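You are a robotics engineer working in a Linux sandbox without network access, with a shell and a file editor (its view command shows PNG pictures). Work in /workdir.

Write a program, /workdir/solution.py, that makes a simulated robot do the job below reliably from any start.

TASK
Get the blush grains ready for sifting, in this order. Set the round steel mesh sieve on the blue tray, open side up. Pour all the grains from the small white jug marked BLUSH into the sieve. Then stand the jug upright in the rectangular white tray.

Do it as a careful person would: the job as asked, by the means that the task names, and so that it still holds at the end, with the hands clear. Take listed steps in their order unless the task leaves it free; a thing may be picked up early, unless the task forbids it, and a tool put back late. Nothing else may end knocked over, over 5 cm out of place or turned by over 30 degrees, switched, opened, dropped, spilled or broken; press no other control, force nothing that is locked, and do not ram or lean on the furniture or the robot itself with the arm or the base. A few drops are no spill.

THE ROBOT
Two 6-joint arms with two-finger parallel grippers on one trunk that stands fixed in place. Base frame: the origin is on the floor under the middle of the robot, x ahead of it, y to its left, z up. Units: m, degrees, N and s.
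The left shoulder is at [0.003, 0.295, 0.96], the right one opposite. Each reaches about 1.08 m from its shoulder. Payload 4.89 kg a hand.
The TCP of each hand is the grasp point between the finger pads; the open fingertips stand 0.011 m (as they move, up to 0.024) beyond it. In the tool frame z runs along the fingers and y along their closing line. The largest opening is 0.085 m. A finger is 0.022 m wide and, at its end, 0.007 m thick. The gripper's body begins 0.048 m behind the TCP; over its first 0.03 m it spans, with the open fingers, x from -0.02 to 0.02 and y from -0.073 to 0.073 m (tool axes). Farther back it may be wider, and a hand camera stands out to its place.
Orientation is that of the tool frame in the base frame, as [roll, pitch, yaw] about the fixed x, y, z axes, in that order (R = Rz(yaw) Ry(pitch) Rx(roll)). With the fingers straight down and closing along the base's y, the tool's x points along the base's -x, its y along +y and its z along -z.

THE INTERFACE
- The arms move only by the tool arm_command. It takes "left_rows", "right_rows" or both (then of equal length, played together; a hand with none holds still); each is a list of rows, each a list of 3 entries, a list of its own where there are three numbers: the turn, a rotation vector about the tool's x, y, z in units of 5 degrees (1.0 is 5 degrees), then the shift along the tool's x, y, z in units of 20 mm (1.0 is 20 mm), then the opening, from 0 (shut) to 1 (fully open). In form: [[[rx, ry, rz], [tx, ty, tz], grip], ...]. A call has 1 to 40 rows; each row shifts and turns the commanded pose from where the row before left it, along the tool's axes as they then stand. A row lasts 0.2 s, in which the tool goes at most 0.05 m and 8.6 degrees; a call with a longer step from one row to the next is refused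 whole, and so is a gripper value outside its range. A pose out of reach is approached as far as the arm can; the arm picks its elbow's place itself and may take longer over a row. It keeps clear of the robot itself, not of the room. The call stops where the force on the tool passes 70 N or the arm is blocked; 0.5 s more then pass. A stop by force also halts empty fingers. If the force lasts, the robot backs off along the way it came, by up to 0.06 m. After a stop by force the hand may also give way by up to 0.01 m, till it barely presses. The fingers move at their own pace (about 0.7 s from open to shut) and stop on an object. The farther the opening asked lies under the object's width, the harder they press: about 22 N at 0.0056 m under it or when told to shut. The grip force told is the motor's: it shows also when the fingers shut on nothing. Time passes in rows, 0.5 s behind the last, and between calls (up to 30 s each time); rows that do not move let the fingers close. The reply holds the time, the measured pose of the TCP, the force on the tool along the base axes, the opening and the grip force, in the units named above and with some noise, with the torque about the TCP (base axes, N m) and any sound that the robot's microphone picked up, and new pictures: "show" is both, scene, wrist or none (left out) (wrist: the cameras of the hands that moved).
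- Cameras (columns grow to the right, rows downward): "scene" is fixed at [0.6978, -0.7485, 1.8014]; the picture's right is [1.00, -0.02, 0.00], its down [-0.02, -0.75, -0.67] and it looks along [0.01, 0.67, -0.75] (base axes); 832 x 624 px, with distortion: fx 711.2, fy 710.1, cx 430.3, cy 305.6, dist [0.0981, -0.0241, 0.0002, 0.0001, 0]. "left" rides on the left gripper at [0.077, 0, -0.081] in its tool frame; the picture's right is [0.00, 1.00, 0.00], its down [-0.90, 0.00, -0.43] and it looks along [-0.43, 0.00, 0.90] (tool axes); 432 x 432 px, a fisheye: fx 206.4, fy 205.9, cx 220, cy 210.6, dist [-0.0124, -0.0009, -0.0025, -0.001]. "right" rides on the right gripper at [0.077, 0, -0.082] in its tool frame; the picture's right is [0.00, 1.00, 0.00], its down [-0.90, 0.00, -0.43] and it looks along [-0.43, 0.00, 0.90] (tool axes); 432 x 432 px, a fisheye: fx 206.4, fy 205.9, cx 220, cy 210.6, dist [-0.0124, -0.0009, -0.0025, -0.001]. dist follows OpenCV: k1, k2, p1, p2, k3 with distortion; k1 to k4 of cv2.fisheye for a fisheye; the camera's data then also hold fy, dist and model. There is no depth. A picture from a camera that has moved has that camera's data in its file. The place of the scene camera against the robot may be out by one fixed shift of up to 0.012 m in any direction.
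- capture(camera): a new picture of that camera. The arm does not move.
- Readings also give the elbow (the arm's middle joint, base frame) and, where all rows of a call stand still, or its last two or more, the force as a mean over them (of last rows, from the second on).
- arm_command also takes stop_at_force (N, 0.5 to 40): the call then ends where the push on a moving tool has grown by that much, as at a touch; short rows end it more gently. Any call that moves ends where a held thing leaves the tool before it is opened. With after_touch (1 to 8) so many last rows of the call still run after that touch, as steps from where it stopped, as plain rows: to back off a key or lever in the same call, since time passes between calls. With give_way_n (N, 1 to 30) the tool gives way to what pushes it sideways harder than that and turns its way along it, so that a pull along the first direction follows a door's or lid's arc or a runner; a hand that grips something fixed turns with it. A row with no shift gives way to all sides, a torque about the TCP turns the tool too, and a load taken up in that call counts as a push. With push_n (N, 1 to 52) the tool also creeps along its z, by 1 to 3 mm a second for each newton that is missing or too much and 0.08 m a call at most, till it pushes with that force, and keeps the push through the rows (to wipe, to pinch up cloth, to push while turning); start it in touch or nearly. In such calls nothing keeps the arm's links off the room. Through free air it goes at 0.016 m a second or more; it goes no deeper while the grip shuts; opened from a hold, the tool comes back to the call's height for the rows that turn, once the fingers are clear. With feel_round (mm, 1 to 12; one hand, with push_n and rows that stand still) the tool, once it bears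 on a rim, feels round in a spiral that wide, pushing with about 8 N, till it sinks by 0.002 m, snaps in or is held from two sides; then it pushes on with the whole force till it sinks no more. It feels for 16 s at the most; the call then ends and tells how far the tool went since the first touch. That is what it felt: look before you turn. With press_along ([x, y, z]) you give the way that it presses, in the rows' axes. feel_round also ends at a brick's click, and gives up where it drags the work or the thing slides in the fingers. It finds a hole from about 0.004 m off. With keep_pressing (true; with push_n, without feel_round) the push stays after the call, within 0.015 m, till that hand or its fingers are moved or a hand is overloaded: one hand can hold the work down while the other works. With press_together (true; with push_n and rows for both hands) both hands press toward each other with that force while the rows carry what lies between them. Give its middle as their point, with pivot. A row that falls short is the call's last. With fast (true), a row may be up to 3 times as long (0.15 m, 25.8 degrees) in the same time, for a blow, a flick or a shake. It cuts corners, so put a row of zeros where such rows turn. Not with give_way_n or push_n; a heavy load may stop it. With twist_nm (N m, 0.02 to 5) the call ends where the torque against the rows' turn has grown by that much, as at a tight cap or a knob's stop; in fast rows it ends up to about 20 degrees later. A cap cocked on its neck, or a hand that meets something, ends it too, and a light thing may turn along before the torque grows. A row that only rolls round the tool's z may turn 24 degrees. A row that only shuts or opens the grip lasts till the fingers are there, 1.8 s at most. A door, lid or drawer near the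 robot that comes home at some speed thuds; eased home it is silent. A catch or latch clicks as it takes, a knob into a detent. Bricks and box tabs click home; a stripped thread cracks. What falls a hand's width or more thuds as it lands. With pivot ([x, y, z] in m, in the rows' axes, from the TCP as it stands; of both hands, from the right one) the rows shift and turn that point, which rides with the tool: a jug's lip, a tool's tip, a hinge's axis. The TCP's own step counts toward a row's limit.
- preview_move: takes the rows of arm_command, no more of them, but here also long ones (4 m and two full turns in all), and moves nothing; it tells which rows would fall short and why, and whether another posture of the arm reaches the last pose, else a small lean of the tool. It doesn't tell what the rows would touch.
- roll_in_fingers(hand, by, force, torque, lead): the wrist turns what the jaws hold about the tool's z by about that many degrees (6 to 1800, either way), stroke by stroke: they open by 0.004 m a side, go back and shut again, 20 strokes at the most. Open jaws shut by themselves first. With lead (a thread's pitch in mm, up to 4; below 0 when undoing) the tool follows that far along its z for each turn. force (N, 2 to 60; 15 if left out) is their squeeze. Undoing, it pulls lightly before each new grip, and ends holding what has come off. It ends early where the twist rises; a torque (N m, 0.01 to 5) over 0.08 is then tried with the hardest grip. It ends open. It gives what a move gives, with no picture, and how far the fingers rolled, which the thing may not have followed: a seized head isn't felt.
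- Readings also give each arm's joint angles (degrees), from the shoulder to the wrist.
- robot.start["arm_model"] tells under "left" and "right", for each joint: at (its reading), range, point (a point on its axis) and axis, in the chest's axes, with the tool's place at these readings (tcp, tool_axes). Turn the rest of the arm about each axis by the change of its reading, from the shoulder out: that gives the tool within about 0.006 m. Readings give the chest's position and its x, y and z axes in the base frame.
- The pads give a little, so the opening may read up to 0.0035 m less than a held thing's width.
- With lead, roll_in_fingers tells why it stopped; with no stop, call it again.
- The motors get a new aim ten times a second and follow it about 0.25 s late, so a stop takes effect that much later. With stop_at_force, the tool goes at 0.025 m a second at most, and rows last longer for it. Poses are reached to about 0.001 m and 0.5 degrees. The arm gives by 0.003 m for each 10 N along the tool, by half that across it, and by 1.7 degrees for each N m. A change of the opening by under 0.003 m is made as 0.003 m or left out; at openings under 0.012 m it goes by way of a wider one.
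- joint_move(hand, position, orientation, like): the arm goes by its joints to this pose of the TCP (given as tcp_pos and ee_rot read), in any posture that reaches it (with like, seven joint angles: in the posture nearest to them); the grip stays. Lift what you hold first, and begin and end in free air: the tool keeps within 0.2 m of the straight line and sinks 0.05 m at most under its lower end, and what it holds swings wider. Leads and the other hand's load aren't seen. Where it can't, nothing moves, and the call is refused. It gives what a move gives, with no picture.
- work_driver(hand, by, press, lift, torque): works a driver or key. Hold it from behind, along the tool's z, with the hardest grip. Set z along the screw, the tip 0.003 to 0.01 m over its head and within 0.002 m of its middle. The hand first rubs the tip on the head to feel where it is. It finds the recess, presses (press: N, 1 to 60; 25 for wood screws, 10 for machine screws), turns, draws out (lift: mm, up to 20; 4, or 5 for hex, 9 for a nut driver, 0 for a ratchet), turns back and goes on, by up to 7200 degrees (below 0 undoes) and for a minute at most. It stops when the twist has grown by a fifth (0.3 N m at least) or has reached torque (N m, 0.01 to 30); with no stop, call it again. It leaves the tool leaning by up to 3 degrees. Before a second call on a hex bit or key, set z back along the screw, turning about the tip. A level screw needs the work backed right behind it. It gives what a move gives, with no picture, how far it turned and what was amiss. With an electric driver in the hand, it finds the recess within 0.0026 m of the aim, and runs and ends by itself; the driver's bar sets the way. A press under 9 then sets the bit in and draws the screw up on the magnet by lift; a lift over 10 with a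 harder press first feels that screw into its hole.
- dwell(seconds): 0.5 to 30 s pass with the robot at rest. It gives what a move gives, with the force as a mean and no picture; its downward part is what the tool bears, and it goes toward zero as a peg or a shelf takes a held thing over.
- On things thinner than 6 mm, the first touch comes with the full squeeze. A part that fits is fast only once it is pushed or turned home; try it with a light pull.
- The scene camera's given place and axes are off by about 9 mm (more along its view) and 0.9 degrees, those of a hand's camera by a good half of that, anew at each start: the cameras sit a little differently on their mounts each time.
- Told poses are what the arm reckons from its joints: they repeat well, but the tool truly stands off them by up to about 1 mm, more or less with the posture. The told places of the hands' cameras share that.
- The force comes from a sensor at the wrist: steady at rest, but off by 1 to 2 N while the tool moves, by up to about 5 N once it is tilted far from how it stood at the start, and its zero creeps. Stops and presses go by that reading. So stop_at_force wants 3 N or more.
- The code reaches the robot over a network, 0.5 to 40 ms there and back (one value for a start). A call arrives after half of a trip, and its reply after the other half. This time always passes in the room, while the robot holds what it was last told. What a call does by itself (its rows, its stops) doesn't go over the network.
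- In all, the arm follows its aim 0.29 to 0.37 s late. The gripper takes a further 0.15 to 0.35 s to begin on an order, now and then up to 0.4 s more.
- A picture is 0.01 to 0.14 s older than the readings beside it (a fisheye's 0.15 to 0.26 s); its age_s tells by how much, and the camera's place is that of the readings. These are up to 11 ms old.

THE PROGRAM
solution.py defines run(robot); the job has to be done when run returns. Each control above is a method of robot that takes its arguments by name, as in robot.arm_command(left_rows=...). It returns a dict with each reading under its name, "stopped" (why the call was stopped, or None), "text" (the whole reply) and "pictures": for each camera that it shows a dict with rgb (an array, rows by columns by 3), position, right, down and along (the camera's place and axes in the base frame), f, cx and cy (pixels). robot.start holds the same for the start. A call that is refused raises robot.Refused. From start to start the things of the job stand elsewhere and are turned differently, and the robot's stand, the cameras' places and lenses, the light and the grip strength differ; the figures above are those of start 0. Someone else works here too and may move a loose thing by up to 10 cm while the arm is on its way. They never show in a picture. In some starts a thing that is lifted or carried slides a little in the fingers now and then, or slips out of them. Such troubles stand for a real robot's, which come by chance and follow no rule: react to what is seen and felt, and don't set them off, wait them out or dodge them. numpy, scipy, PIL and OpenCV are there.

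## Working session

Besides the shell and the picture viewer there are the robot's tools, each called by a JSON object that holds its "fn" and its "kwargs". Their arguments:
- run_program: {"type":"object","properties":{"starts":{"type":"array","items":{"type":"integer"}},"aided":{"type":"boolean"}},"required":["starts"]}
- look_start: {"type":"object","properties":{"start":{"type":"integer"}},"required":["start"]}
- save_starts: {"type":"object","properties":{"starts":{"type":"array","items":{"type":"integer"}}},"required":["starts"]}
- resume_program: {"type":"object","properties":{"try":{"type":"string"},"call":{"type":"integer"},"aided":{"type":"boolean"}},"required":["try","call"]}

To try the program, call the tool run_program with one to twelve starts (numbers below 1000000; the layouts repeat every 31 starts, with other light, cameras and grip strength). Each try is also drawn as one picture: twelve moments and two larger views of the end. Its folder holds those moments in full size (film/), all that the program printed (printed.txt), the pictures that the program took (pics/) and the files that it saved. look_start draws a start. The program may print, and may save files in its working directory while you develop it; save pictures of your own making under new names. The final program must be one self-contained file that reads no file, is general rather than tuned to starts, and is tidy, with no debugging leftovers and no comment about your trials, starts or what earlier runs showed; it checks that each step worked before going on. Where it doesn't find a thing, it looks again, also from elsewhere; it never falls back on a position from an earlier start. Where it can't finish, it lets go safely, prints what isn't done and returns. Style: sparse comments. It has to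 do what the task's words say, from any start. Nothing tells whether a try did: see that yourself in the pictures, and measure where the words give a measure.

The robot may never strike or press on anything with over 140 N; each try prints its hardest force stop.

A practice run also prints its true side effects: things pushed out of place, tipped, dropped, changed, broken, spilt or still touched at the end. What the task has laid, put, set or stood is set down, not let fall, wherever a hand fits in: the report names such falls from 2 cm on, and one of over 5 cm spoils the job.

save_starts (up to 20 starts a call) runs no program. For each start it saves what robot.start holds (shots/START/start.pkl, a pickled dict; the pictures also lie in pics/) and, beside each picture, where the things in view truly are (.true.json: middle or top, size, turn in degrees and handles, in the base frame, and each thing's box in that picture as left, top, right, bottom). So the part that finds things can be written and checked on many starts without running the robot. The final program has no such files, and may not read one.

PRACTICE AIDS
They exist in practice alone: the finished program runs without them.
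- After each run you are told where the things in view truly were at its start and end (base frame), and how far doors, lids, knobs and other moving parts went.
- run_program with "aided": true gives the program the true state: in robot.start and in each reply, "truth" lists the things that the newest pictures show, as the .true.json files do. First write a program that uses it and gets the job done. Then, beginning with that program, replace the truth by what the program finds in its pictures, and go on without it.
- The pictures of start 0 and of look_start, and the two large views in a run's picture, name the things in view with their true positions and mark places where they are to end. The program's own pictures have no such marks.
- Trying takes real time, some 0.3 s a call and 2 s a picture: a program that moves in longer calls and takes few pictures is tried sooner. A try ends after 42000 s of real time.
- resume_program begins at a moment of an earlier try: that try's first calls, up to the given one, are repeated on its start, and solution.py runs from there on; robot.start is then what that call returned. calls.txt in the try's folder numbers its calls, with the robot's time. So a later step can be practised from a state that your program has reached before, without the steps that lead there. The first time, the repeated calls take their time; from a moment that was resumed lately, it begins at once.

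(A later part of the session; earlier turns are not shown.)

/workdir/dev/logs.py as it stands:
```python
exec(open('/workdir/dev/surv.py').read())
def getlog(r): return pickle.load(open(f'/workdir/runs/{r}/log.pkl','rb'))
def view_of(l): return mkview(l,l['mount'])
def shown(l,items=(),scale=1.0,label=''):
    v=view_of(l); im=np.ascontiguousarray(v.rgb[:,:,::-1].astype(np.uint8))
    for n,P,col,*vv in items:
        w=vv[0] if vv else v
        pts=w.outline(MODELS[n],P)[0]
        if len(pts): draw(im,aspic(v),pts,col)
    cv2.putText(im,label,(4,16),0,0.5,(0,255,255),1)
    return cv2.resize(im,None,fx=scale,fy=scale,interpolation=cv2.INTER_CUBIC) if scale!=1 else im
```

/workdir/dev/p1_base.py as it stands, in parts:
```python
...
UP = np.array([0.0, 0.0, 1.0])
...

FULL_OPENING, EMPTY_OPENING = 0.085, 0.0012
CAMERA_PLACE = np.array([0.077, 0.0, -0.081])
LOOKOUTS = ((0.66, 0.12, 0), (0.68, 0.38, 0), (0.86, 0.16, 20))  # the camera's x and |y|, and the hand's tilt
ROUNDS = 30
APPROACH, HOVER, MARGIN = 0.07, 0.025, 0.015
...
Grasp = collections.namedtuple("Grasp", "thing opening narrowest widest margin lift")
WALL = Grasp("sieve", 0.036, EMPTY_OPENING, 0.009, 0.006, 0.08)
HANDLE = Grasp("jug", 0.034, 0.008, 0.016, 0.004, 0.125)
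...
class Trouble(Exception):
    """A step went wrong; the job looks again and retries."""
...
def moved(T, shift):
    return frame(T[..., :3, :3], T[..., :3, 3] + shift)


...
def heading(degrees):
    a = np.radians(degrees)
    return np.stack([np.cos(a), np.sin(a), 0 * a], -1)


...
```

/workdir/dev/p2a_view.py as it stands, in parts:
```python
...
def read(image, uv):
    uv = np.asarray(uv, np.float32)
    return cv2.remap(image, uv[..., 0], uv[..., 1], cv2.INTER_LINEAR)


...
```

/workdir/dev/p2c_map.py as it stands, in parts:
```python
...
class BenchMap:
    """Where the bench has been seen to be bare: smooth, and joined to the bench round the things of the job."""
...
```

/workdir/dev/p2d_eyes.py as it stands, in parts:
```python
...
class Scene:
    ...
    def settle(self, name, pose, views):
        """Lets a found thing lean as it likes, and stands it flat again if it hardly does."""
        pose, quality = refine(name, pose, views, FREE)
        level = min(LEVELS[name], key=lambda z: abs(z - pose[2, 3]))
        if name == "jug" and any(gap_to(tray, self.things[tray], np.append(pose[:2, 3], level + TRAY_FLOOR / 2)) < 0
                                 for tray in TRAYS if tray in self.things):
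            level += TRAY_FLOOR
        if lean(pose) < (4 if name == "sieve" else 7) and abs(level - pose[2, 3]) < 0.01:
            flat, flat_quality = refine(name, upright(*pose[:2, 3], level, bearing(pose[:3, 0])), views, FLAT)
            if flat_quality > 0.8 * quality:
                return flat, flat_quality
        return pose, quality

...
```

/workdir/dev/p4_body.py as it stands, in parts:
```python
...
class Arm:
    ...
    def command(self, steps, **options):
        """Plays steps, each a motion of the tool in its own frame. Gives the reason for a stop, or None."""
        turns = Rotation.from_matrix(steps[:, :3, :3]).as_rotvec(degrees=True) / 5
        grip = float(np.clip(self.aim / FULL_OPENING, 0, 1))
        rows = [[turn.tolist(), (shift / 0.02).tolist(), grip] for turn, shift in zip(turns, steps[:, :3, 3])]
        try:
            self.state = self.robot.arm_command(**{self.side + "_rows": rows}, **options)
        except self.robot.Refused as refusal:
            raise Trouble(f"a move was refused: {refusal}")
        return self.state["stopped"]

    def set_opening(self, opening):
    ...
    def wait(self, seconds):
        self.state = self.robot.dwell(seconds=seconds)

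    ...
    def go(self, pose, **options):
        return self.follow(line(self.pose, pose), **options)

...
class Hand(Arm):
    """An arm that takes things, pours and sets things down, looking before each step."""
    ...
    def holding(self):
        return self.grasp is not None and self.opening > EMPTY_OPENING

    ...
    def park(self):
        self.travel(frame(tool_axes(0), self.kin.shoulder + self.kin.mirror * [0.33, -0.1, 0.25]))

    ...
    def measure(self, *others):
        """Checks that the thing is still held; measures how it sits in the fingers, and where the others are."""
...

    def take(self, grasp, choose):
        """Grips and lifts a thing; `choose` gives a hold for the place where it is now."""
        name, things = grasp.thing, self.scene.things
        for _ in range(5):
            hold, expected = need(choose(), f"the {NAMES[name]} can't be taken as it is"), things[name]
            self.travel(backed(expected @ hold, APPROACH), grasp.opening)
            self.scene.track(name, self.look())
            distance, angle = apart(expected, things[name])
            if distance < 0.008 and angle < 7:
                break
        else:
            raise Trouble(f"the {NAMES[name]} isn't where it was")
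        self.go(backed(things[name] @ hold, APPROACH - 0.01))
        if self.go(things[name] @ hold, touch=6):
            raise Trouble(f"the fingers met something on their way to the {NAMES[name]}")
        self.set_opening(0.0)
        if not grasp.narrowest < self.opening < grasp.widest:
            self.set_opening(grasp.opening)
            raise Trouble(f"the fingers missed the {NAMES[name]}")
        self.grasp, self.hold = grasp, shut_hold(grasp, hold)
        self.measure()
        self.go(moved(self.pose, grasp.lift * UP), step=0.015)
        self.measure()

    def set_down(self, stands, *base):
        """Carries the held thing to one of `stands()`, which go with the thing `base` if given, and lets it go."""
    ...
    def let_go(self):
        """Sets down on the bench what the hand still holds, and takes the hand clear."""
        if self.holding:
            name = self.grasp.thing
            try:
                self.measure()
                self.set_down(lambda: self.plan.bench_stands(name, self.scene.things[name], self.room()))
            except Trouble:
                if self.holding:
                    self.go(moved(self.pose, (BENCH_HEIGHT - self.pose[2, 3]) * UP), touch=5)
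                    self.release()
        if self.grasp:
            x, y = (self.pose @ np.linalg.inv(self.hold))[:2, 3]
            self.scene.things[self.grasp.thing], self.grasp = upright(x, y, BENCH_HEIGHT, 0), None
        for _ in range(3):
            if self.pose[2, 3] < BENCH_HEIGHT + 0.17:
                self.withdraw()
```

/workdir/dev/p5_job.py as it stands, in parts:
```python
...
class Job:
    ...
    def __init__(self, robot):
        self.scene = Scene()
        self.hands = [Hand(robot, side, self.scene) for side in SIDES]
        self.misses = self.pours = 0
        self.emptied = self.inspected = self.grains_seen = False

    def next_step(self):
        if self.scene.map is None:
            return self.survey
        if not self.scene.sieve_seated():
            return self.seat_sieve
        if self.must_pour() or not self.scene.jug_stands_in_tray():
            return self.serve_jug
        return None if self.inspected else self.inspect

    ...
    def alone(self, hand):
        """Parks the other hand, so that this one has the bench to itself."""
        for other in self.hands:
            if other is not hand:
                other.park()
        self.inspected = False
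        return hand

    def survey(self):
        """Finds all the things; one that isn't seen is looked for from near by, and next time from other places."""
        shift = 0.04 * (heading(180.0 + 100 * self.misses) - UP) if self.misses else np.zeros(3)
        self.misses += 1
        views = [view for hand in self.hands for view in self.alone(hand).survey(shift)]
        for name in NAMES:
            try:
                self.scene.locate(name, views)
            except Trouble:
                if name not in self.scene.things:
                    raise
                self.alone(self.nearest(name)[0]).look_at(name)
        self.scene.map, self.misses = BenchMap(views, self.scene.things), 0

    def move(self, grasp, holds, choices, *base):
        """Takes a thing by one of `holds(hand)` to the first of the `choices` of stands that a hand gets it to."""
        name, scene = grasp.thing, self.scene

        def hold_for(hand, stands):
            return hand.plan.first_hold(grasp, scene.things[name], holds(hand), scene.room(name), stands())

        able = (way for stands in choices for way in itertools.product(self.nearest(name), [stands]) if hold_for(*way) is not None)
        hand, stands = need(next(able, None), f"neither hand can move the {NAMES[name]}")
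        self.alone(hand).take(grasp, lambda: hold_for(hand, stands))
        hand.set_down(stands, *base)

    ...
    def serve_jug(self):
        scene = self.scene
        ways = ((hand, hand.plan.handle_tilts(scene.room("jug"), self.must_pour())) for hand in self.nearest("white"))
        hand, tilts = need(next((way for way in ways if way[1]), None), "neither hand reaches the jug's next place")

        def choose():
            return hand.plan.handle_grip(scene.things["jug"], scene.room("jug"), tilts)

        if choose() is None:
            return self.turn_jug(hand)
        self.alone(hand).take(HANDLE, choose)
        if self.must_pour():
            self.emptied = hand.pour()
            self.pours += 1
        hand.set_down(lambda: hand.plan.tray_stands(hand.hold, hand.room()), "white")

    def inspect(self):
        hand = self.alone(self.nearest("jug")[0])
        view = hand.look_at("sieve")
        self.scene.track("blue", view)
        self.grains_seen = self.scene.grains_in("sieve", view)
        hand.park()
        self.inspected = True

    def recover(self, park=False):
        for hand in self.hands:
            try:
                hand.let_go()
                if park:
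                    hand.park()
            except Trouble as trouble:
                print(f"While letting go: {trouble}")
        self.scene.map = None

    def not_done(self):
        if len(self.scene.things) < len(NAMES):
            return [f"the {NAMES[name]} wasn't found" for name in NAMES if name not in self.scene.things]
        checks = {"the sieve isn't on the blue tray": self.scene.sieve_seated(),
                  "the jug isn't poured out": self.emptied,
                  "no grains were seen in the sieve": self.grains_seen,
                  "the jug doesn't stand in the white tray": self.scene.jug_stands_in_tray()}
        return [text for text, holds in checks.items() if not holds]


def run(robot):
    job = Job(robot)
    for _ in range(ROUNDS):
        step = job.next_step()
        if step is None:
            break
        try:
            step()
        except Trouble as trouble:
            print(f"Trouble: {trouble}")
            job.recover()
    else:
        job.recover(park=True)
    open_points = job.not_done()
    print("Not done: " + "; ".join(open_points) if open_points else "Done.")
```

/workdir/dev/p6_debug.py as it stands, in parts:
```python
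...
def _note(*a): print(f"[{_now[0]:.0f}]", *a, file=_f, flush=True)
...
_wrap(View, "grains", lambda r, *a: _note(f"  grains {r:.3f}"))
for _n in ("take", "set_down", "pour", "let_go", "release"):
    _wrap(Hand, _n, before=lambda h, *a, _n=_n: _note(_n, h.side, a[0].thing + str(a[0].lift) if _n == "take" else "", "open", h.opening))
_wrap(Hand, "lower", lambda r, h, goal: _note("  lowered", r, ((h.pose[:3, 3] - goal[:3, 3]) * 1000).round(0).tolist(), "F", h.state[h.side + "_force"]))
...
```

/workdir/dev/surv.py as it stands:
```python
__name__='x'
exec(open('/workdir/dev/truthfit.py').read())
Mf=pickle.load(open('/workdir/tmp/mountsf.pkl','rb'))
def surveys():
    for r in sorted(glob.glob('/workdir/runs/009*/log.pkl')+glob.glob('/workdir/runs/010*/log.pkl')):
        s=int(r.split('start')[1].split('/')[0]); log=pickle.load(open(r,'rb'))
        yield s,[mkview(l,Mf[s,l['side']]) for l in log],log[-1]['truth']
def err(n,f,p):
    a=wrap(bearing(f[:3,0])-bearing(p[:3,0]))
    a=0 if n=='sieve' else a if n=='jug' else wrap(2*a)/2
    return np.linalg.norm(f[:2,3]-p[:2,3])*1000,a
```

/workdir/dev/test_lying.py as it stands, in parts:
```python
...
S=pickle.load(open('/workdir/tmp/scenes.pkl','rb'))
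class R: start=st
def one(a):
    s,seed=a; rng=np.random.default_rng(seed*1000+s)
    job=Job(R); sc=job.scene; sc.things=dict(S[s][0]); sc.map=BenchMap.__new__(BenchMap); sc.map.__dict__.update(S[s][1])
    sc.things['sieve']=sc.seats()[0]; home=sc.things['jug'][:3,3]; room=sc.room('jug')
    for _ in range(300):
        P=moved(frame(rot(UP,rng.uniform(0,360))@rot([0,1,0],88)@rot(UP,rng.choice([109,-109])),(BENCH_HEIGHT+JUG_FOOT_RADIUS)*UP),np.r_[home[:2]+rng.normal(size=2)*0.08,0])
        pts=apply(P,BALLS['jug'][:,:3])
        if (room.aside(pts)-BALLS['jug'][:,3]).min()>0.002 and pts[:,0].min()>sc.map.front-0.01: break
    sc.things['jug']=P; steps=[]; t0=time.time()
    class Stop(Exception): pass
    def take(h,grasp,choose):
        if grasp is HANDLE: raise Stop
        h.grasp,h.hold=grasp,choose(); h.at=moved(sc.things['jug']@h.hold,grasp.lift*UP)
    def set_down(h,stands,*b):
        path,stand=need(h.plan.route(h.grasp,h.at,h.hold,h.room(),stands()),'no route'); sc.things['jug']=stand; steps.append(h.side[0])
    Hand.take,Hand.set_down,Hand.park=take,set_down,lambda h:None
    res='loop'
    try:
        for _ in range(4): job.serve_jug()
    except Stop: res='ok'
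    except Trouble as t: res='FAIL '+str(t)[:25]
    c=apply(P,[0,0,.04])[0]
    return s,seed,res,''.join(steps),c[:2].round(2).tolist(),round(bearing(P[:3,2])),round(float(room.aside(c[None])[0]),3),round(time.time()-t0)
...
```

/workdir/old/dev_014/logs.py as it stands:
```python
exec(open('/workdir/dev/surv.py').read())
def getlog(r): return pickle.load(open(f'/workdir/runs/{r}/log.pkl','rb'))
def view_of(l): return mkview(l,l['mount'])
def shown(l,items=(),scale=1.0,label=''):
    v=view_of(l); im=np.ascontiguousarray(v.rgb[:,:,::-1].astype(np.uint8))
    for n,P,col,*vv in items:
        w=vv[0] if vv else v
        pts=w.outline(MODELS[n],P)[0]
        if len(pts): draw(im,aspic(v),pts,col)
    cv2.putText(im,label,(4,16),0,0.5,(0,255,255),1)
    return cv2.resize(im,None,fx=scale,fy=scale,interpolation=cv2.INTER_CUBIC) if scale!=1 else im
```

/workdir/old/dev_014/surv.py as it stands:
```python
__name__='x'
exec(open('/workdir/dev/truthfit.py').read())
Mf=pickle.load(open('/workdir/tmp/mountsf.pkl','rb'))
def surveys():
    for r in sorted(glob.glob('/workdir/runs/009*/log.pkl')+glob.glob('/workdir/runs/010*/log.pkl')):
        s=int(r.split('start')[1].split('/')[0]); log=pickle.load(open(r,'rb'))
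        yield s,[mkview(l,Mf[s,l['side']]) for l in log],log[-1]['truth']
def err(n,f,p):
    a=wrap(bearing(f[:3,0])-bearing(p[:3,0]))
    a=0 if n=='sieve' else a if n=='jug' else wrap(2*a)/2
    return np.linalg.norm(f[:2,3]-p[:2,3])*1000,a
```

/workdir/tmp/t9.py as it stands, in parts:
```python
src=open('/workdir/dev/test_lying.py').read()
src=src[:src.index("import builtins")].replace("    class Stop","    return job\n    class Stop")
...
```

```bash
cd /workdir; python3 - <<'E'
p='/workdir/dev/p4_body.py'; s=open(p).read()
s=s.replace("self.grasp is not None and self.opening > EMPTY_OPENING","self.grasp is not None and self.opening > self.grasp.narrowest")
s=s.replace('''        if self.holding:
            name = self.grasp.thing
            try:''','''        if self.grasp:
            self.wait(1.5)  # empty fingers shut meanwhile
        if self.holding:
            name = self.grasp.thing
            try:''')
s=s.replace('''        try:
            self.state = self.robot.arm_command(**{self.side + "_rows": rows}, **options)
        except self.robot.Refused as refusal:
            raise Trouble(f"a move was refused: {refusal}")
''','''        self.state = self.robot.arm_command(**{self.side + "_rows": rows}, **options)
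''')
s=s.replace("            except Trouble:\n                if self.holding:","            except (Trouble, self.robot.Refused):\n                if self.holding:")
open(p,'w').write(s)
p='/workdir/dev/p1_base.py'; s=open(p).read()
s=s.replace("FULL_OPENING, EMPTY_OPENING = 0.085, 0.0012","FULL_OPENING = 0.085").replace("0.036, EMPTY_OPENING,","0.036, 0.0012,").replace("ROUNDS = 30","MOST_STEPS, MOST_VAIN_SURVEYS = 36, 6")
open(p,'w').write(s)
p='/workdir/dev/p2d_eyes.py'; s=open(p).read()
s=s.replace('(4 if name == "sieve" else 7)','(4 if name == "sieve" else 15)')
open(p,'w').write(s)
p='/workdir/dev/p5_job.py'; s=open(p).read()
s=s.replace('''        self.misses = self.pours = 0
''','''        self.failures = (Trouble, robot.Refused)
        self.surveys = self.pours = 0
''')
s=s.replace('''            return self.survey
''','''            return self.survey if self.surveys < MOST_VAIN_SURVEYS else None
''')
s=s.replace('''        """Finds all the things; one that isn't seen is looked for from near by, and next time from other places."""
        shift = 0.04 * (heading(180.0 + 100 * self.misses) - UP) if self.misses else np.zeros(3)
        self.misses += 1
''','''        """Finds all the things, from other places than before if the last survey led to nothing."""
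        shift = 0.04 * (heading(180.0 + 100 * self.surveys) - UP) if self.surveys else np.zeros(3)
        self.surveys += 1
''')
s=s.replace("        self.scene.map, self.misses = BenchMap(views, self.scene.things), 0\n",'''        self.scene.map = BenchMap(views, self.scene.things)

    def take(self, hand, grasp, choose):
        self.alone(hand).take(grasp, choose)
        self.surveys = 0
''')
s=s.replace("self.alone(hand).take(grasp, lambda: hold_for(hand, stands))","self.take(hand, grasp, lambda: hold_for(hand, stands))").replace("self.alone(hand).take(HANDLE, choose)","self.take(hand, HANDLE, choose)")
s=s.replace('''    def take(self, hand, grasp, choose):
        self.alone(hand).take(grasp, choose)
        self.surveys = 0
''','''    def take(self, hand, grasp, choose):
        self.alone(hand).reach(grasp, choose)
        self.surveys = 0
        hand.lift()
''')
old=s[s.index("    def recover("):s.index("    def not_done")]
s=s.replace(old,'''    def work(self):
        for step in itertools.islice(iter(self.next_step, None), MOST_STEPS):
            try:
                step()
            except self.failures as trouble:
                print(f"Trouble: {trouble}")
                self.with_both_hands(Hand.let_go)
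                self.scene.map = None
        self.with_both_hands(Hand.park)

    def with_both_hands(self, action):
        for hand in self.hands:
            try:
                action(hand)
            except self.failures as trouble:
                print(f"Trouble: {trouble}")

''')
old=s[s.index("    for _ in range(ROUNDS)"):s.index("    open_points =")]
s=s.replace(old,"    job.work()\n")
s=s.replace("        hand.park()\n        self.inspected = True","        self.inspected = True")
open(p,'w').write(s)
p='/workdir/dev/p4_body.py'; s=open(p).read()
s=s.replace('''    def take(self, grasp, choose):
        """Grips and lifts a thing; `choose` gives a hold for the place where it is now."""''','''    def grip(self, grasp, choose):
        """Grips a thing; `choose` gives a hold for the place where it is now."""''')
s=s.replace('''        self.measure()
        self.go(moved(self.pose, grasp.lift * UP), step=0.015)
''','''        self.measure()

    def lift(self):
        self.go(moved(self.pose, self.grasp.lift * UP), step=0.015)
''')
open(p,'w').write(s)
p='/workdir/dev/p5_job.py'; s=open(p).read(); s=s.replace(".reach(grasp",".grip(grasp"); open(p,'w').write(s)
p='/workdir/dev/p6_debug.py'; s=open(p).read()
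s=s.replace('for _n in ("take",','for _n in ("grip",').replace('_note(_n, h.side, a[0].thing + str(a[0].lift) if _n == "take" else ""','_note("take" if _n == "grip" else _n, h.side, a[0].thing + str(a[0].lift) if _n == "grip" else ""')
open(p,'w').write(s)
p='/workdir/dev/test_lying.py'; s=open(p).read()
s=s.replace("class R: start=st","class R: start=st; Refused=KeyError").replace("Hand.take,Hand.set_down,Hand.park=take,set_down,lambda h:None","Hand.grip,Hand.set_down,Hand.park,Hand.lift=take,set_down,lambda h:None,lambda h:None")
open(p,'w').write(s)
E
echo '[["sieve",1,0.55],["sieve",1,0.7],["sieve",1,0.85],["sieve",1,0.62],["jug",5,0.7],["jug",5,0.85],["jug",3,0.5],["jug",1,0.45]]' > tmp/drops.json; dev/build.sh debug; cat dev/p5_job.py
```

```text
1447 solution.py


# ---------------------------------------------------------------- the job

class Job:
    """Does the first step that is still open; after any trouble it looks over the whole bench again."""

    def __init__(self, robot):
        self.scene = Scene()
        self.hands = [Hand(robot, side, self.scene) for side in SIDES]
        self.failures = (Trouble, robot.Refused)
        self.surveys = self.pours = 0
        self.emptied = self.inspected = self.grains_seen = False

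    def next_step(self):
        if self.scene.map is None:
            return self.survey if self.surveys < MOST_VAIN_SURVEYS else None
        if not self.scene.sieve_seated():
            return self.seat_sieve
        if self.must_pour() or not self.scene.jug_stands_in_tray():
            return self.serve_jug
        return None if self.inspected else self.inspect

    def must_pour(self):
        return not self.emptied and self.pours < 2

    def nearest(self, name):
        return sorted(self.hands, key=lambda hand: np.linalg.norm(hand.kin.shoulder - self.scene.things[name][:3, 3]))

    def alone(self, hand):
        """Parks the other hand, so that this one has the bench to itself."""
        for other in self.hands:
            if other is not hand:
                other.park()
        self.inspected = False
        return hand

    def survey(self):
        """Finds all the things, from other places than before if the last survey led to nothing."""
        shift = 0.04 * (heading(180.0 + 100 * self.surveys) - UP) if self.surveys else np.zeros(3)
        self.surveys += 1
        views = [view for hand in self.hands for view in self.alone(hand).survey(shift)]
        for name in NAMES:
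            try:
                self.scene.locate(name, views)
            except Trouble:
                if name not in self.scene.things:
                    raise
                self.alone(self.nearest(name)[0]).look_at(name)
        self.scene.map = BenchMap(views, self.scene.things)

    def take(self, hand, grasp, choose):
        self.alone(hand).grip(grasp, choose)
        self.surveys = 0
        hand.lift()

    def move(self, grasp, holds, choices, *base):
        """Takes a thing by one of `holds(hand)` to the first of the `choices` of stands that a hand gets it to."""
        name, scene = grasp.thing, self.scene

        def hold_for(hand, stands):
            return hand.plan.first_hold(grasp, scene.things[name], holds(hand), scene.room(name), stands())

        able = (way for stands in choices for way in itertools.product(self.nearest(name), [stands]) if hold_for(*way) is not None)
        hand, stands = need(next(able, None), f"neither hand can move the {NAMES[name]}")
        self.take(hand, grasp, lambda: hold_for(hand, stands))
        hand.set_down(stands, *base)

    def seat_sieve(self):
        scene = self.scene
        self.move(WALL, lambda hand: hand.plan.wall_holds(scene.things["sieve"], scene.seats()[0]), [scene.seats], "blue")

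    def turn_jug(self, taker):
        """Stands the jug on the bench so that the hand `taker` gets at its handle; a fallen one may take two moves."""
        things, room = self.scene.things, self.scene.room("jug")
        choices = [lambda: taker.plan.handy_stands(things["jug"], room)]
        if lean(things["jug"]) > 10:
            choices += [lambda: taker.plan.bench_stands("jug", things["jug"], room),
                        lambda: taker.plan.handy_stands(things["jug"], room, still_lying=True)]
        self.move(BODY, lambda hand: body_holds(things["jug"]), choices)

    def serve_jug(self):
        scene = self.scene
        ways = ((hand, hand.plan.handle_tilts(scene.room("jug"), self.must_pour())) for hand in self.nearest("white"))
        hand, tilts = need(next((way for way in ways if way[1]), None), "neither hand reaches the jug's next place")

        def choose():
            return hand.plan.handle_grip(scene.things["jug"], scene.room("jug"), tilts)

        if choose() is None:
            return self.turn_jug(hand)
        self.take(hand, HANDLE, choose)
        if self.must_pour():
            self.emptied = hand.pour()
            self.pours += 1
        hand.set_down(lambda: hand.plan.tray_stands(hand.hold, hand.room()), "white")

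    def inspect(self):
        hand = self.alone(self.nearest("jug")[0])
        view = hand.look_at("sieve")
        self.scene.track("blue", view)
        self.grains_seen = self.scene.grains_in("sieve", view)
        self.inspected = True

    def work(self):
        for step in itertools.islice(iter(self.next_step, None), MOST_STEPS):
            try:
                step()
            except self.failures as trouble:
                print(f"Trouble: {trouble}")
                self.with_both_hands(Hand.let_go)
                self.scene.map = None
        self.with_both_hands(Hand.park)

    def with_both_hands(self, action):
        for hand in self.hands:
            try:
                action(hand)
            except self.failures as trouble:
                print(f"Trouble: {trouble}")

    def not_done(self):
        if len(self.scene.things) < len(NAMES):
            return [f"the {NAMES[name]} wasn't found" for name in NAMES if name not in self.scene.things]
        checks = {"the sieve isn't on the blue tray": self.scene.sieve_seated(),
                  "the jug isn't poured out": self.emptied,
                  "no grains were seen in the sieve": self.grains_seen,
                  "the jug doesn't stand in the white tray": self.scene.jug_stands_in_tray()}
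        return [text for text, holds in checks.items() if not holds]


def run(robot):
    job = Job(robot)
    job.work()
    open_points = job.not_done()
    print("Not done: " + "; ".join(open_points) if open_points else "Done.")
```

{"fn": "run_program", "kwargs": {"starts": [104,105,106,107,108,109,110,111], "aided": true}}

```text
start 104: the program ran to its end; ended at 229 s after 94 calls; force stops 0; side effects: none; picture: runs/016_start104/film.png
truly, at the start (base frame, m): test sieve middle [0.689, -0.314, 0.905], turned -138.0 degrees; catch tray middle [0.649, 0.035, 0.905], turned 96.0 degrees; blush jug middle [0.714, 0.308, 0.92], turned -28.0 degrees; tray middle [1.08, 0.154, 0.9], turned -25.0 degrees
truly, at the end (base frame, m): test sieve middle [0.655, 0.037, 0.955], turned -133.0 degrees; catch tray middle [0.649, 0.035, 0.905], turned 96.0 degrees; blush jug middle [1.081, 0.153, 0.924], turned -18.0 degrees; tray middle [1.08, 0.154, 0.9], turned -25.0 degrees; beaker middle [0.596, 0.47, 0.925], turned -172.0 degrees
truly, parts that move: stirrer plate stir dial turns from 0 (shut) to 180 (open) degrees: 0 at the start, 0 to 0 on the way, 0 at the end; stirrer plate heat dial turns from 270 (shut) to 0 (open) degrees: 270 at the start, 270 to 270 on the way, 270 at the end
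Trouble: dropped for a test
Done.

start 105: the program ran to its end; ended at 243 s after 98 calls; force stops 0; side effects: none; picture: runs/016_start105/film.png
truly, at the start (base frame, m): test sieve middle [0.672, -0.391, 0.905], turned -10.0 degrees; catch tray middle [0.75, -0.082, 0.905], turned -152.0 degrees; blush jug middle [0.714, 0.301, 0.92], turned 90.0 degrees; tray middle [1.006, 0.065, 0.9], turned 97.0 degrees
truly, at the end (base frame, m): test sieve middle [0.754, -0.066, 0.955], turned -7.0 degrees; catch tray middle [0.753, -0.067, 0.905], turned -154.0 degrees; blush jug middle [1.004, 0.065, 0.924], turned -24.0 degrees; tray middle [1.006, 0.065, 0.9], turned 97.0 degrees; beaker middle [0.564, 0.42, 0.925], turned -171.0 degrees; weighing dish middle [0.62, 0.61, 0.89], turned -180.0 degrees; bench brush middle [0.75, -0.55, 0.919], turned -175.0 degrees
truly, parts that move: stirrer plate stir dial turns from 0 (shut) to 180 (open) degrees: 0 at the start, 0 to 0 on the way, 0 at the end; stirrer plate heat dial turns from 270 (shut) to 0 (open) degrees: 270 at the start, 270 to 270 on the way, 270 at the end; lab balance side door slides from 0 (shut) to 108 (open) mm: 0 at the start, 0 to 0 on the way, 0 at the end; lab balance tare button slides from 0 (shut) to 2 (open) mm: -0 at the start, -0 to -0 on the way, -0 at the end
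Trouble: dropped for a test
Done.

start 106: the program ran to its end; ended at 268 s after 120 calls; force stops 0; side effects: none; picture: runs/016_start106/film.png
truly, at the start (base frame, m): test sieve middle [0.69, -0.206, 0.905], turned 165.0 degrees; catch tray middle [0.597, 0.095, 0.905], turned 95.0 degrees; blush jug middle [0.627, 0.318, 0.92], turned -84.0 degrees; tray middle [0.891, 0.165, 0.9], turned 117.0 degrees
truly, at the end (base frame, m): test sieve middle [0.597, 0.096, 0.955], turned 158.0 degrees; catch tray middle [0.597, 0.095, 0.905], turned 95.0 degrees; blush jug middle [0.891, 0.166, 0.924], turned -18.0 degrees; tray middle [0.891, 0.165, 0.9], turned 117.0 degrees; beaker middle [0.559, 0.52, 0.925], turned -172.0 degrees; bench brush middle [0.749, -0.45, 0.919], turned -175.0 degrees
truly, parts that move: stirrer plate stir dial turns from 0 (shut) to 180 (open) degrees: 0 at the start, 0 to 0 on the way, 0 at the end; stirrer plate heat dial turns from 270 (shut) to 0 (open) degrees: 270 at the start, 270 to 270 on the way, 270 at the end
Trouble: dropped for a test
Done.

start 107: the program ran to its end; ended at 288 s after 113 calls; force stops 0; side effects: none; picture: runs/016_start107/film.png
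truly, at the start (base frame, m): test sieve middle [0.779, -0.306, 0.905], turned 87.0 degrees; catch tray middle [0.655, -0.049, 0.905], turned -73.0 degrees; blush jug middle [0.667, 0.185, 0.92], turned -94.0 degrees; tray middle [0.969, 0.225, 0.9], turned -94.0 degrees
truly, at the end (base frame, m): test sieve middle [0.649, -0.048, 0.955], turned 79.0 degrees; catch tray middle [0.655, -0.049, 0.905], turned -73.0 degrees; blush jug middle [0.968, 0.225, 0.924], turned -32.0 degrees; tray middle [0.969, 0.225, 0.9], turned -94.0 degrees; beaker middle [0.69, 0.409, 0.925], turned -172.0 degrees; weighing dish middle [0.67, 0.66, 0.89], turned 180.0 degrees
truly, parts that move: stirrer plate stir dial turns from 0 (shut) to 180 (open) degrees: 0 at the start, 0 to 0 on the way, 0 at the end; stirrer plate heat dial turns from 270 (shut) to 0 (open) degrees: 270 at the start, 270 to 270 on the way, 270 at the end
Trouble: the right arm stopped in row 8 (right hand): the held thing left the tool; the commanded pose is now the measured one
Trouble: dropped for a test
Done.

start 108: the program ran to its end; ended at 611 s after 186 calls; force stops 0; side effects: none; picture: runs/016_start108/film.png
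truly, at the start (base frame, m): test sieve middle [0.664, -0.326, 0.905], turned 75.0 degrees; catch tray middle [0.78, -0.035, 0.905], turned -100.0 degrees; blush jug middle [0.67, 0.284, 0.92], turned 17.0 degrees; tray middle [1.042, 0.083, 0.9], turned -171.0 degrees
truly, at the end (base frame, m): test sieve middle [0.78, -0.034, 0.955], turned 83.0 degrees; catch tray middle [0.78, -0.035, 0.905], turned -100.0 degrees; blush jug middle [0.561, 0.308, 0.919], turned -16.0 degrees; tray middle [1.042, 0.083, 0.9], turned -171.0 degrees; weighing dish middle [0.62, 0.66, 0.89], turned -180.0 degrees; bench brush middle [0.75, -0.5, 0.919], turned -175.0 degrees
truly, parts that move: stirrer plate stir dial turns from 0 (shut) to 180 (open) degrees: 0 at the start, 0 to 0 on the way, 0 at the end; stirrer plate heat dial turns from 270 (shut) to 0 (open) degrees: 270 at the start, 270 to 270 on the way, 270 at the end; lab balance side door slides from 0 (shut) to 108 (open) mm: 0 at the start, 0 to 0 on the way, 0 at the end; lab balance tare button slides from 0 (shut) to 2 (open) mm: -0 at the start, -0 to -0 on the way, -0 at the end
Trouble: the left arm stopped in row 8 (left hand): the held thing left the tool; the commanded pose is now the measured one
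Trouble: the left arm stopped in row 8 (left hand): the held thing left the tool; the commanded pose is now the measured one
Trouble: the jug isn't seen
Trouble: the jug isn't seen
Trouble: the jug isn't seen
Trouble: neither hand can move the jug
Trouble: neither hand can move the jug
Trouble: the jug can't be taken as it is
Not done: the jug isn't poured out; no grains were seen in the sieve; the jug doesn't stand in the white tray

start 109: the program ran to its end; ended at 273 s after 104 calls; force stops 0; side effects: none; picture: runs/016_start109/film.png
truly, at the start (base frame, m): test sieve middle [0.575, -0.303, 0.905], turned -2.0 degrees; catch tray middle [0.652, -0.056, 0.905], turned 30.0 degrees; blush jug middle [0.544, 0.13, 0.92], turned 0.0 degrees; tray middle [1.081, 0.199, 0.9], turned 5.0 degrees
truly, at the end (base frame, m): test sieve middle [0.652, -0.057, 0.955], turned -2.0 degrees; catch tray middle [0.652, -0.056, 0.905], turned 30.0 degrees; blush jug middle [1.08, 0.198, 0.924], turned 7.0 degrees; tray middle [1.081, 0.199, 0.9], turned 5.0 degrees; weighing dish middle [0.62, 0.61, 0.89], turned 180.0 degrees; bench brush middle [0.749, -0.55, 0.919], turned -175.0 degrees
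truly, parts that move: stirrer plate stir dial turns from 0 (shut) to 180 (open) degrees: 0 at the start, 0 to 0 on the way, 0 at the end; stirrer plate heat dial turns from 270 (shut) to 0 (open) degrees: 270 at the start, 270 to 270 on the way, 270 at the end; lab balance side door slides from 0 (shut) to 108 (open) mm: 0 at the start, 0 to 0 on the way, 0 at the end; lab balance tare button slides from 0 (shut) to 2 (open) mm: -0 at the start, -0 to -0 on the way, -0 at the end
Trouble: dropped for a test
Done.

start 110: the program ran to its end; ended at 520 s after 183 calls; force stops 0; side effects: none; picture: runs/016_start110/film.png
truly, at the start (base frame, m): test sieve middle [0.699, -0.237, 0.905], turned 89.0 degrees; catch tray middle [0.601, -0.009, 0.905], turned 12.0 degrees; blush jug middle [0.584, 0.342, 0.92], turned 45.0 degrees; tray middle [1.017, 0.09, 0.9], turned -38.0 degrees
truly, at the end (base frame, m): test sieve middle [0.602, -0.011, 0.955], turned 90.0 degrees; catch tray middle [0.601, -0.009, 0.905], turned 12.0 degrees; blush jug middle [1.014, 0.091, 0.924], turned -23.0 degrees; tray middle [1.017, 0.09, 0.9], turned -38.0 degrees; beaker middle [0.64, 0.472, 0.925], turned -172.0 degrees; weighing dish middle [0.62, 0.61, 0.89], turned 180.0 degrees; bench brush middle [0.749, -0.55, 0.919], turned -175.0 degrees
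truly, parts that move: stirrer plate stir dial turns from 0 (shut) to 180 (open) degrees: 0 at the start, 0 to 0 on the way, 0 at the end; stirrer plate heat dial turns from 270 (shut) to 0 (open) degrees: 270 at the start, 270 to 270 on the way, 270 at the end; lab balance side door slides from 0 (shut) to 108 (open) mm: 0 at the start, 0 to 0 on the way, 0 at the end; lab balance tare button slides from 0 (shut) to 2 (open) mm: -0 at the start, -0 to -0 on the way, -0 at the end
Trouble: dropped for a test
Trouble: the fingers met something on their way to the jug
Trouble: the fingers met something on their way to the jug
Trouble: the jug isn't seen
Done.

start 111: the program ran to its end; ended at 227 s after 86 calls; force stops 0; side effects: none; picture: runs/016_start111/film.png
truly, at the start (base frame, m): test sieve middle [0.643, -0.178, 0.905], turned -59.0 degrees; catch tray middle [0.648, 0.098, 0.905], turned 87.0 degrees; blush jug middle [0.646, 0.424, 0.92], turned 168.0 degrees; tray middle [0.998, 0.083, 0.9], turned -133.0 degrees
truly, at the end (base frame, m): test sieve middle [0.646, 0.096, 0.955], turned -52.0 degrees; catch tray middle [0.648, 0.098, 0.905], turned 87.0 degrees; blush jug middle [0.998, 0.084, 0.924], turned -2.0 degrees; tray middle [0.998, 0.083, 0.9], turned -133.0 degrees; beaker middle [0.554, 0.52, 0.925], turned -172.0 degrees; bench brush middle [0.749, -0.45, 0.919], turned -175.0 degrees
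truly, parts that move: stirrer plate stir dial turns from 0 (shut) to 180 (open) degrees: 0 at the start, 0 to 0 on the way, 0 at the end; stirrer plate heat dial turns from 270 (shut) to 0 (open) degrees: 270 at the start, 270 to 270 on the way, 270 at the end
Trouble: dropped for a test
Done.
```

```bash
cd /workdir; grep "jug\|TROUBLE\|lowered\|DROP" runs/016_start108/trace.txt | grep -v STOP | cut -c1-150; echo; awk '/DROP/{f=1} f' runs/016_start110/trace.txt | grep "jug\|TROUBLE\|lowered\|DROP\|STOP" | cut -c1-150 | head -34
```

```text
[37]   #5 search jug x6 q 0.54 at [0.689, 0.29, 0.88] lean 0 | err [1.0, 1.0, 0.0] yaw -1 truelean 0
[71]   lowered True [-0.0, 0.0, 2.0] F [1.2, 0.4, -1.4]
[81] take left jug0.125 open 0.0852
[88]   #11 search jug x1 q 0.74 at [0.69, 0.289, 0.88] lean 0 | err [1.0, -0.0, 0.0] yaw -1 truelean 0
[94]   #12 in hand jug q 0.81 moved [0.001, 0.907] at [0.69, 0.29, 0.881] lean 1 | err [1.0, 0.0, 0.0] yaw -0 truelean 0
[96] TROUBLE the left arm stopped in row 8 (left hand): the held thing left the tool; the commanded pose is now the measure
[137]   #18 search jug x6 q 0.47 at [0.613, 0.298, 0.911] lean 91 | err [-1.0, 2.0, 4.0] yaw -2 truelean 88
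[154] take left jug0.04 open 0.0852
[158]   #19 search jug x1 q 0.61 at [0.613, 0.298, 0.909] lean 88 | err [-1.0, 1.0, 2.0] yaw -1 truelean 88
[159]   #20 search jug x1 q 0.62 at [0.613, 0.298, 0.909] lean 88 | err [-1.0, 1.0, 2.0] yaw -1 truelean 88
[166]   #21 in hand jug q 0.38 moved [0.003, 3.495] at [0.614, 0.299, 0.905] lean 85 | err [0.0, 1.0, 1.0] yaw -0 truelean 88
[168]   #22 in hand jug q 0.54 moved [0.012, 9.983] at [0.613, 0.301, 0.934] lean 75 | err [-1.0, 3.0, -3.0] yaw -3 truelean 88
[174]   #23 in hand jug q 0.43 moved [0.006, 5.57] at [0.639, 0.295, 0.917] lean 5 | err [2.0, 2.0, -3.0] yaw 0 truelean 13
[178]   lowered True [-0.0, 1.0, 0.0] F [-0.6, -0.1, 0.0]
[182]   #24 search jug x1 q 0.41 at [0.636, 0.29, 0.88] lean 0 | err [2.0, -1.0, 0.0] yaw -1 truelean 0
[182] take left jug0.125 open 0.0852
[198]   #25 search jug x1 q 0.76 at [0.635, 0.29, 0.88] lean 0 | err [1.0, -1.0, 0.0] yaw -1 truelean 0
[205]   #26 in hand jug q 0.82 moved [0.002, 0.968] at [0.635, 0.29, 0.881] lean 1 | err [1.0, -1.0, 0.0] yaw 0 truelean 0
[207] TROUBLE the left arm stopped in row 8 (left hand): the held thing left the tool; the commanded pose is now the measure
[247]   #32 search jug x6 q 0.08 at [0.636, 0.287, 0.88] lean 0 | err [56.0, -26.0, 1.0] yaw 31 truelean 23 BAD
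[247] TROUBLE the jug isn't seen
[267]   #33 search jug x1 q 0.09 at [0.634, 0.285, 0.88] lean 0 | err [53.0, -26.0, 1.0] yaw 23 truelean 23 BAD
[267] TROUBLE the jug isn't seen
[304]   #39 search jug x6 q 0.10 at [0.629, 0.297, 0.88] lean 0 | err [49.0, -17.0, 1.0] yaw 34 truelean 23 BAD
[304] TROUBLE the jug isn't seen
[323]   #40 search jug x1 q 0.10 at [0.635, 0.286, 0.88] lean 0 | err [54.0, -25.0, 1.0] yaw 25 truelean 23 BAD
[323] TROUBLE the jug isn't seen
[359]   #46 search jug x6 q 0.07 at [0.638, 0.283, 0.88] lean 0 | err [58.0, -28.0, 1.0] yaw 26 truelean 23 BAD
[359] TROUBLE the jug isn't seen
[379]   #47 search jug x1 q 0.09 at [0.635, 0.286, 0.88] lean 0 | err [54.0, -25.0, 1.0] yaw 25 truelean 23 BAD
[379] TROUBLE the jug isn't seen
[415]   #53 search jug x6 q 0.06 at [0.641, 0.291, 0.88] lean 0 | err [61.0, -23.0, 1.0] yaw 34 truelean 23 BAD
[415] TROUBLE the jug isn't seen
[434]   #54 search jug x1 q 0.40 at [0.488, 0.111, 0.908] lean 89 | err [-107.0, -170.0, -20.0] yaw 44 truelean 23 BAD
[434] TROUBLE neither hand can move the jug
[497]   #60 search jug x6 q 0.00 at [0.487, 0.116, 0.908] lean 89 | err [-105.0, -162.0, -20.0] yaw 37 truelean 23 BAD
[497] TROUBLE the jug isn't seen
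[519]   #61 search jug x1 q 0.44 at [0.565, 0.257, 0.958] lean 109 | err [-7.0, -12.0, 22.0] yaw 9 truelean 23 BAD
[519] TROUBLE neither hand can move the jug
[561]   #67 search jug x6 q 0.10 at [0.572, 0.255, 0.958] lean 108 | err [4.0, -14.0, 19.0] yaw 6 truelean 23 BAD
[561] TROUBLE the jug isn't seen
[582]   #68 search jug x1 q 0.34 at [0.564, 0.308, 0.88] lean 0 | err [-16.0, 0.0, 1.0] yaw 16 truelean 23 BAD
[582] take left jug0.125 open 0.0852
[596]   #69 search jug x1 q 0.47 at [0.415, 0.229, 0.906] lean 82 | err [-105.0, -96.0, -17.0] yaw 111 truelean 23 BAD
[596] TROUBLE the jug can't be taken as it is

[105] DROP ['jug', 3, 0.5] [0.615, -0.035, 1.094]
[109] TROUBLE dropped for a test
[144]   #20 search jug x6 q 0.40 at [0.644, -0.071, 0.962] lean 88 | err [-37.0, -1.0, -15.0] yaw -180 truelean 88 BAD
[157] take right jug0.04 open 0.0852
[161]   #21 search jug x1 q 0.51 at [0.643, -0.072, 0.961] lean 88 | err [-38.0, -3.0, -12.0] yaw -180 truelean 88 BAD
[161]   #22 search jug x1 q 0.50 at [0.643, -0.072, 0.961] lean 88 | err [-37.0, -3.0, -15.0] yaw 180 truelean 88 BAD
[172] STOP stopped in row 3 (right hand): the force on the tool changed by as much as was asked; the 
[172] TROUBLE the fingers met something on their way to the jug
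[214]   #28 search jug x6 q 0.46 at [0.609, -0.058, 0.962] lean 87 | err [-33.0, 15.0, -15.0] yaw 179 truelean 88 BAD
[214] take right jug0.04 open 0.0852
[230]   #29 search jug x1 q 0.45 at [0.606, -0.063, 0.96] lean 89 | err [-33.0, 9.0, -22.0] yaw -180 truelean 88 BAD
[236]   #30 search jug x1 q 0.43 at [0.606, -0.062, 0.961] lean 89 | err [-33.0, 11.0, -20.0] yaw 179 truelean 88 BAD
[243] STOP stopped in row 3 (right hand): the force on the tool changed by as much as was asked; the 
[243] TROUBLE the fingers met something on their way to the jug
[284]   #36 search jug x6 q 0.40 at [0.607, -0.058, 0.962] lean 87 | err [-29.0, 15.0, -20.0] yaw 177 truelean 88 BAD
[284] take right jug0.04 open 0.0852
[302]   #37 search jug x1 q 0.43 at [0.605, -0.063, 0.961] lean 89 | err [-34.0, 10.0, -21.0] yaw -180 truelean 88 BAD
[307]   #38 search jug x1 q 0.43 at [0.605, -0.063, 0.96] lean 89 | err [-33.0, 9.0, -22.0] yaw 179 truelean 88 BAD
[317]   #39 in hand jug q 0.28 moved [0.001, 0.753] at [0.605, -0.064, 0.961] lean 90 | err [-33.0, 9.0, -20.0] yaw 179 truelean 88 BAD
[319]   #40 in hand jug q 0.23 moved [0.022, 18.364] at [0.607, -0.055, 0.98] lean 71 | err [-30.0, 19.0, -29.0] yaw 161 truelean 88 BAD
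[326]   #41 in hand jug q 0.36 moved [0.006, 6.2] at [0.63, -0.209, 1.008] lean 7 | err [-38.0, 7.0, 1.0] yaw 152 truelean 2 BAD
[333] STOP stopped in row 10 (right hand): the force on the tool changed by as much as was asked; the
[333]   lowered True [-0.0, 0.0, 1.0] F [0.6, -1.8, 2.0]
[338]   #42 search jug x1 q 0.07 at [0.631, -0.21, 0.881] lean 0 | err [-70.0, 40.0, 2.0] yaw 179 truelean 1 BAD
[338] TROUBLE the jug isn't seen
[383]   #48 search jug x6 q 0.48 at [0.663, -0.233, 0.88] lean 0 | err [-1.0, 0.0, -0.0] yaw -1 truelean 0
[383] take right jug0.04 open 0.0852
[399]   #49 search jug x1 q 0.75 at [0.663, -0.233, 0.88] lean 0 | err [-2.0, 0.0, 0.0] yaw -1 truelean 0
[406]   #50 in hand jug q 0.46 moved [0.001, 0.464] at [0.663, -0.233, 0.882] lean 1 | err [-2.0, 0.0, 2.0] yaw -1 truelean 0
[408]   #51 in hand jug q 0.46 moved [0.005, 1.57] at [0.664, -0.234, 0.916] lean 1 | err [0.0, -0.0, -4.0] yaw -1 truelean 0
[418]   #52 in hand jug q 0.34 moved [0.004, 2.54] at [0.663, -0.235, 0.916] lean 1 | err [-2.0, -1.0, -7.0] yaw 1 truelean 1
[423] STOP stopped in row 12 (right hand): the force on the tool changed by as much as was asked; the
[423]   lowered True [-0.0, 1.0, -6.0] F [-0.6, -0.2, 0.0]
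[427]   #53 search jug x1 q 0.43 at [0.668, -0.235, 0.88] lean 0 | err [2.0, -2.0, -0.0] yaw 2 truelean 0
```

View /workdir/runs/016_start108/film.png

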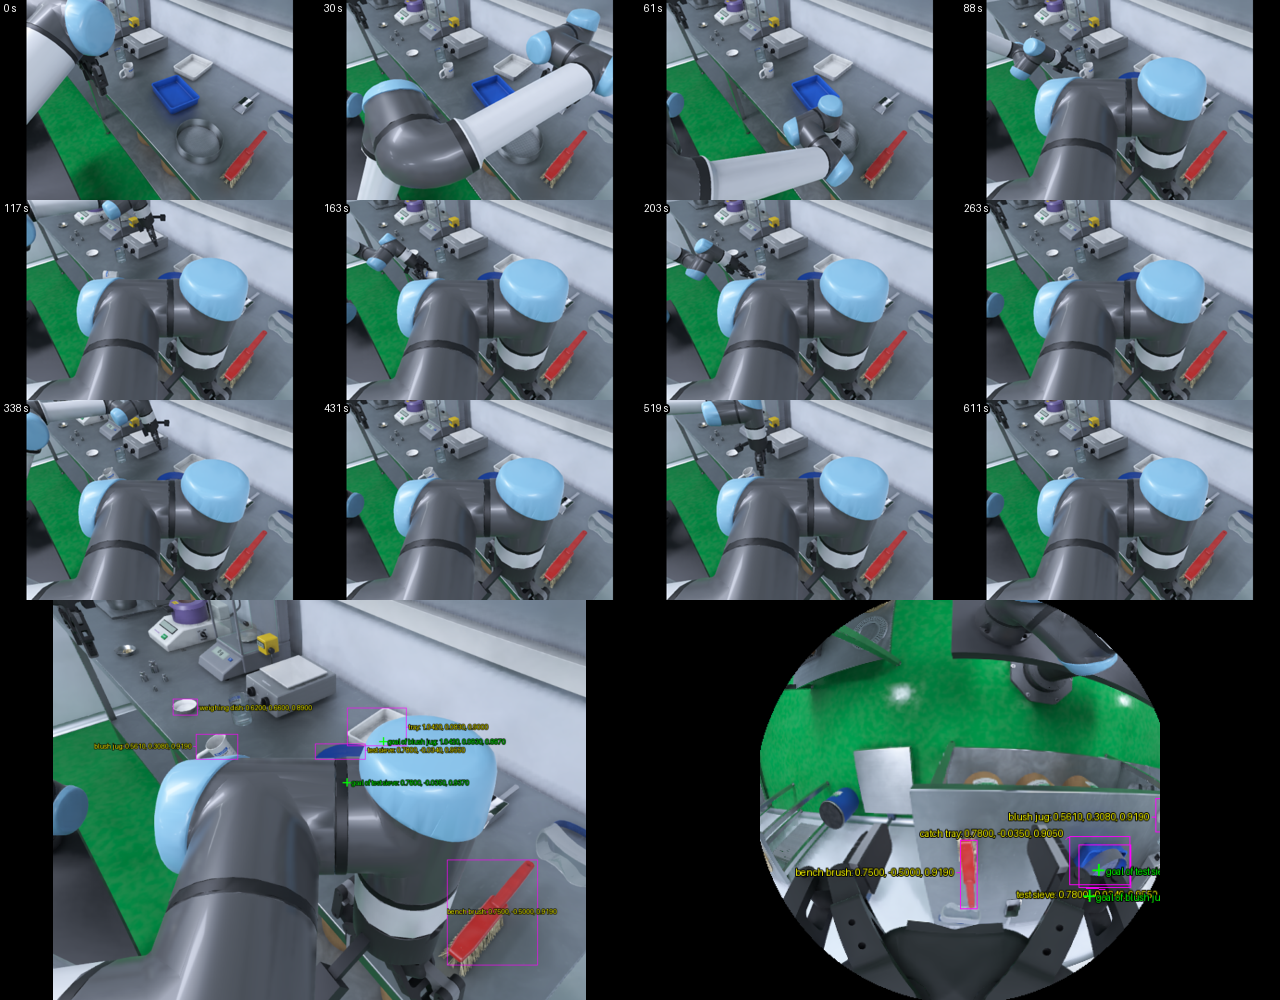

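```bash
cd /workdir; cat > tmp/t10.py <<'E'
exec(open('/workdir/dev/logs.py').read())
a=getlog('016_start108'); b=getlog('016_start110')
print(a[40]['truth']['blush jug'], b[21]['truth']['blush jug'], b[29]['truth']['blush jug'])
ims=[shown(a[k],[('jug',a[k+1]['things']['jug'],(0,0,255))],1.1,f'108 {k}') for k in (54,61,68)]+[shown(b[k],[('jug',b[k+1]['things']['jug'],(0,0,255))],1.1,f'110 {k}') for k in (15,21,29)]
cv2.imwrite('/workdir/tmp/a.png',np.vstack([np.hstack(ims[:3]),np.hstack(ims[3:])]))
E
python3 tmp/t10.py
```

```text
{'name': 'blush jug', 'centre': [0.561, 0.308, 0.919], 'size': [0.115, 0.06, 0.08], 'yaw': -16.0, 'tilt': 23, 'foot_top_z': [0.86, 0.979], 'handles': [[0.515, 0.321, 0.904]]} {'name': 'blush jug', 'centre': [0.659, -0.031, 0.973], 'size': [0.115, 0.06, 0.08], 'yaw': -176.0, 'tilt': 88, 'foot_top_z': [0.917, 1.028], 'handles': [[0.702, -0.024, 0.997]]} {'name': 'blush jug', 'centre': [0.641, -0.03, 0.969], 'size': [0.115, 0.06, 0.08], 'yaw': 158.0, 'tilt': 88, 'foot_top_z': [0.921, 1.017], 'handles': [[0.686, -0.044, 0.985]]}
```

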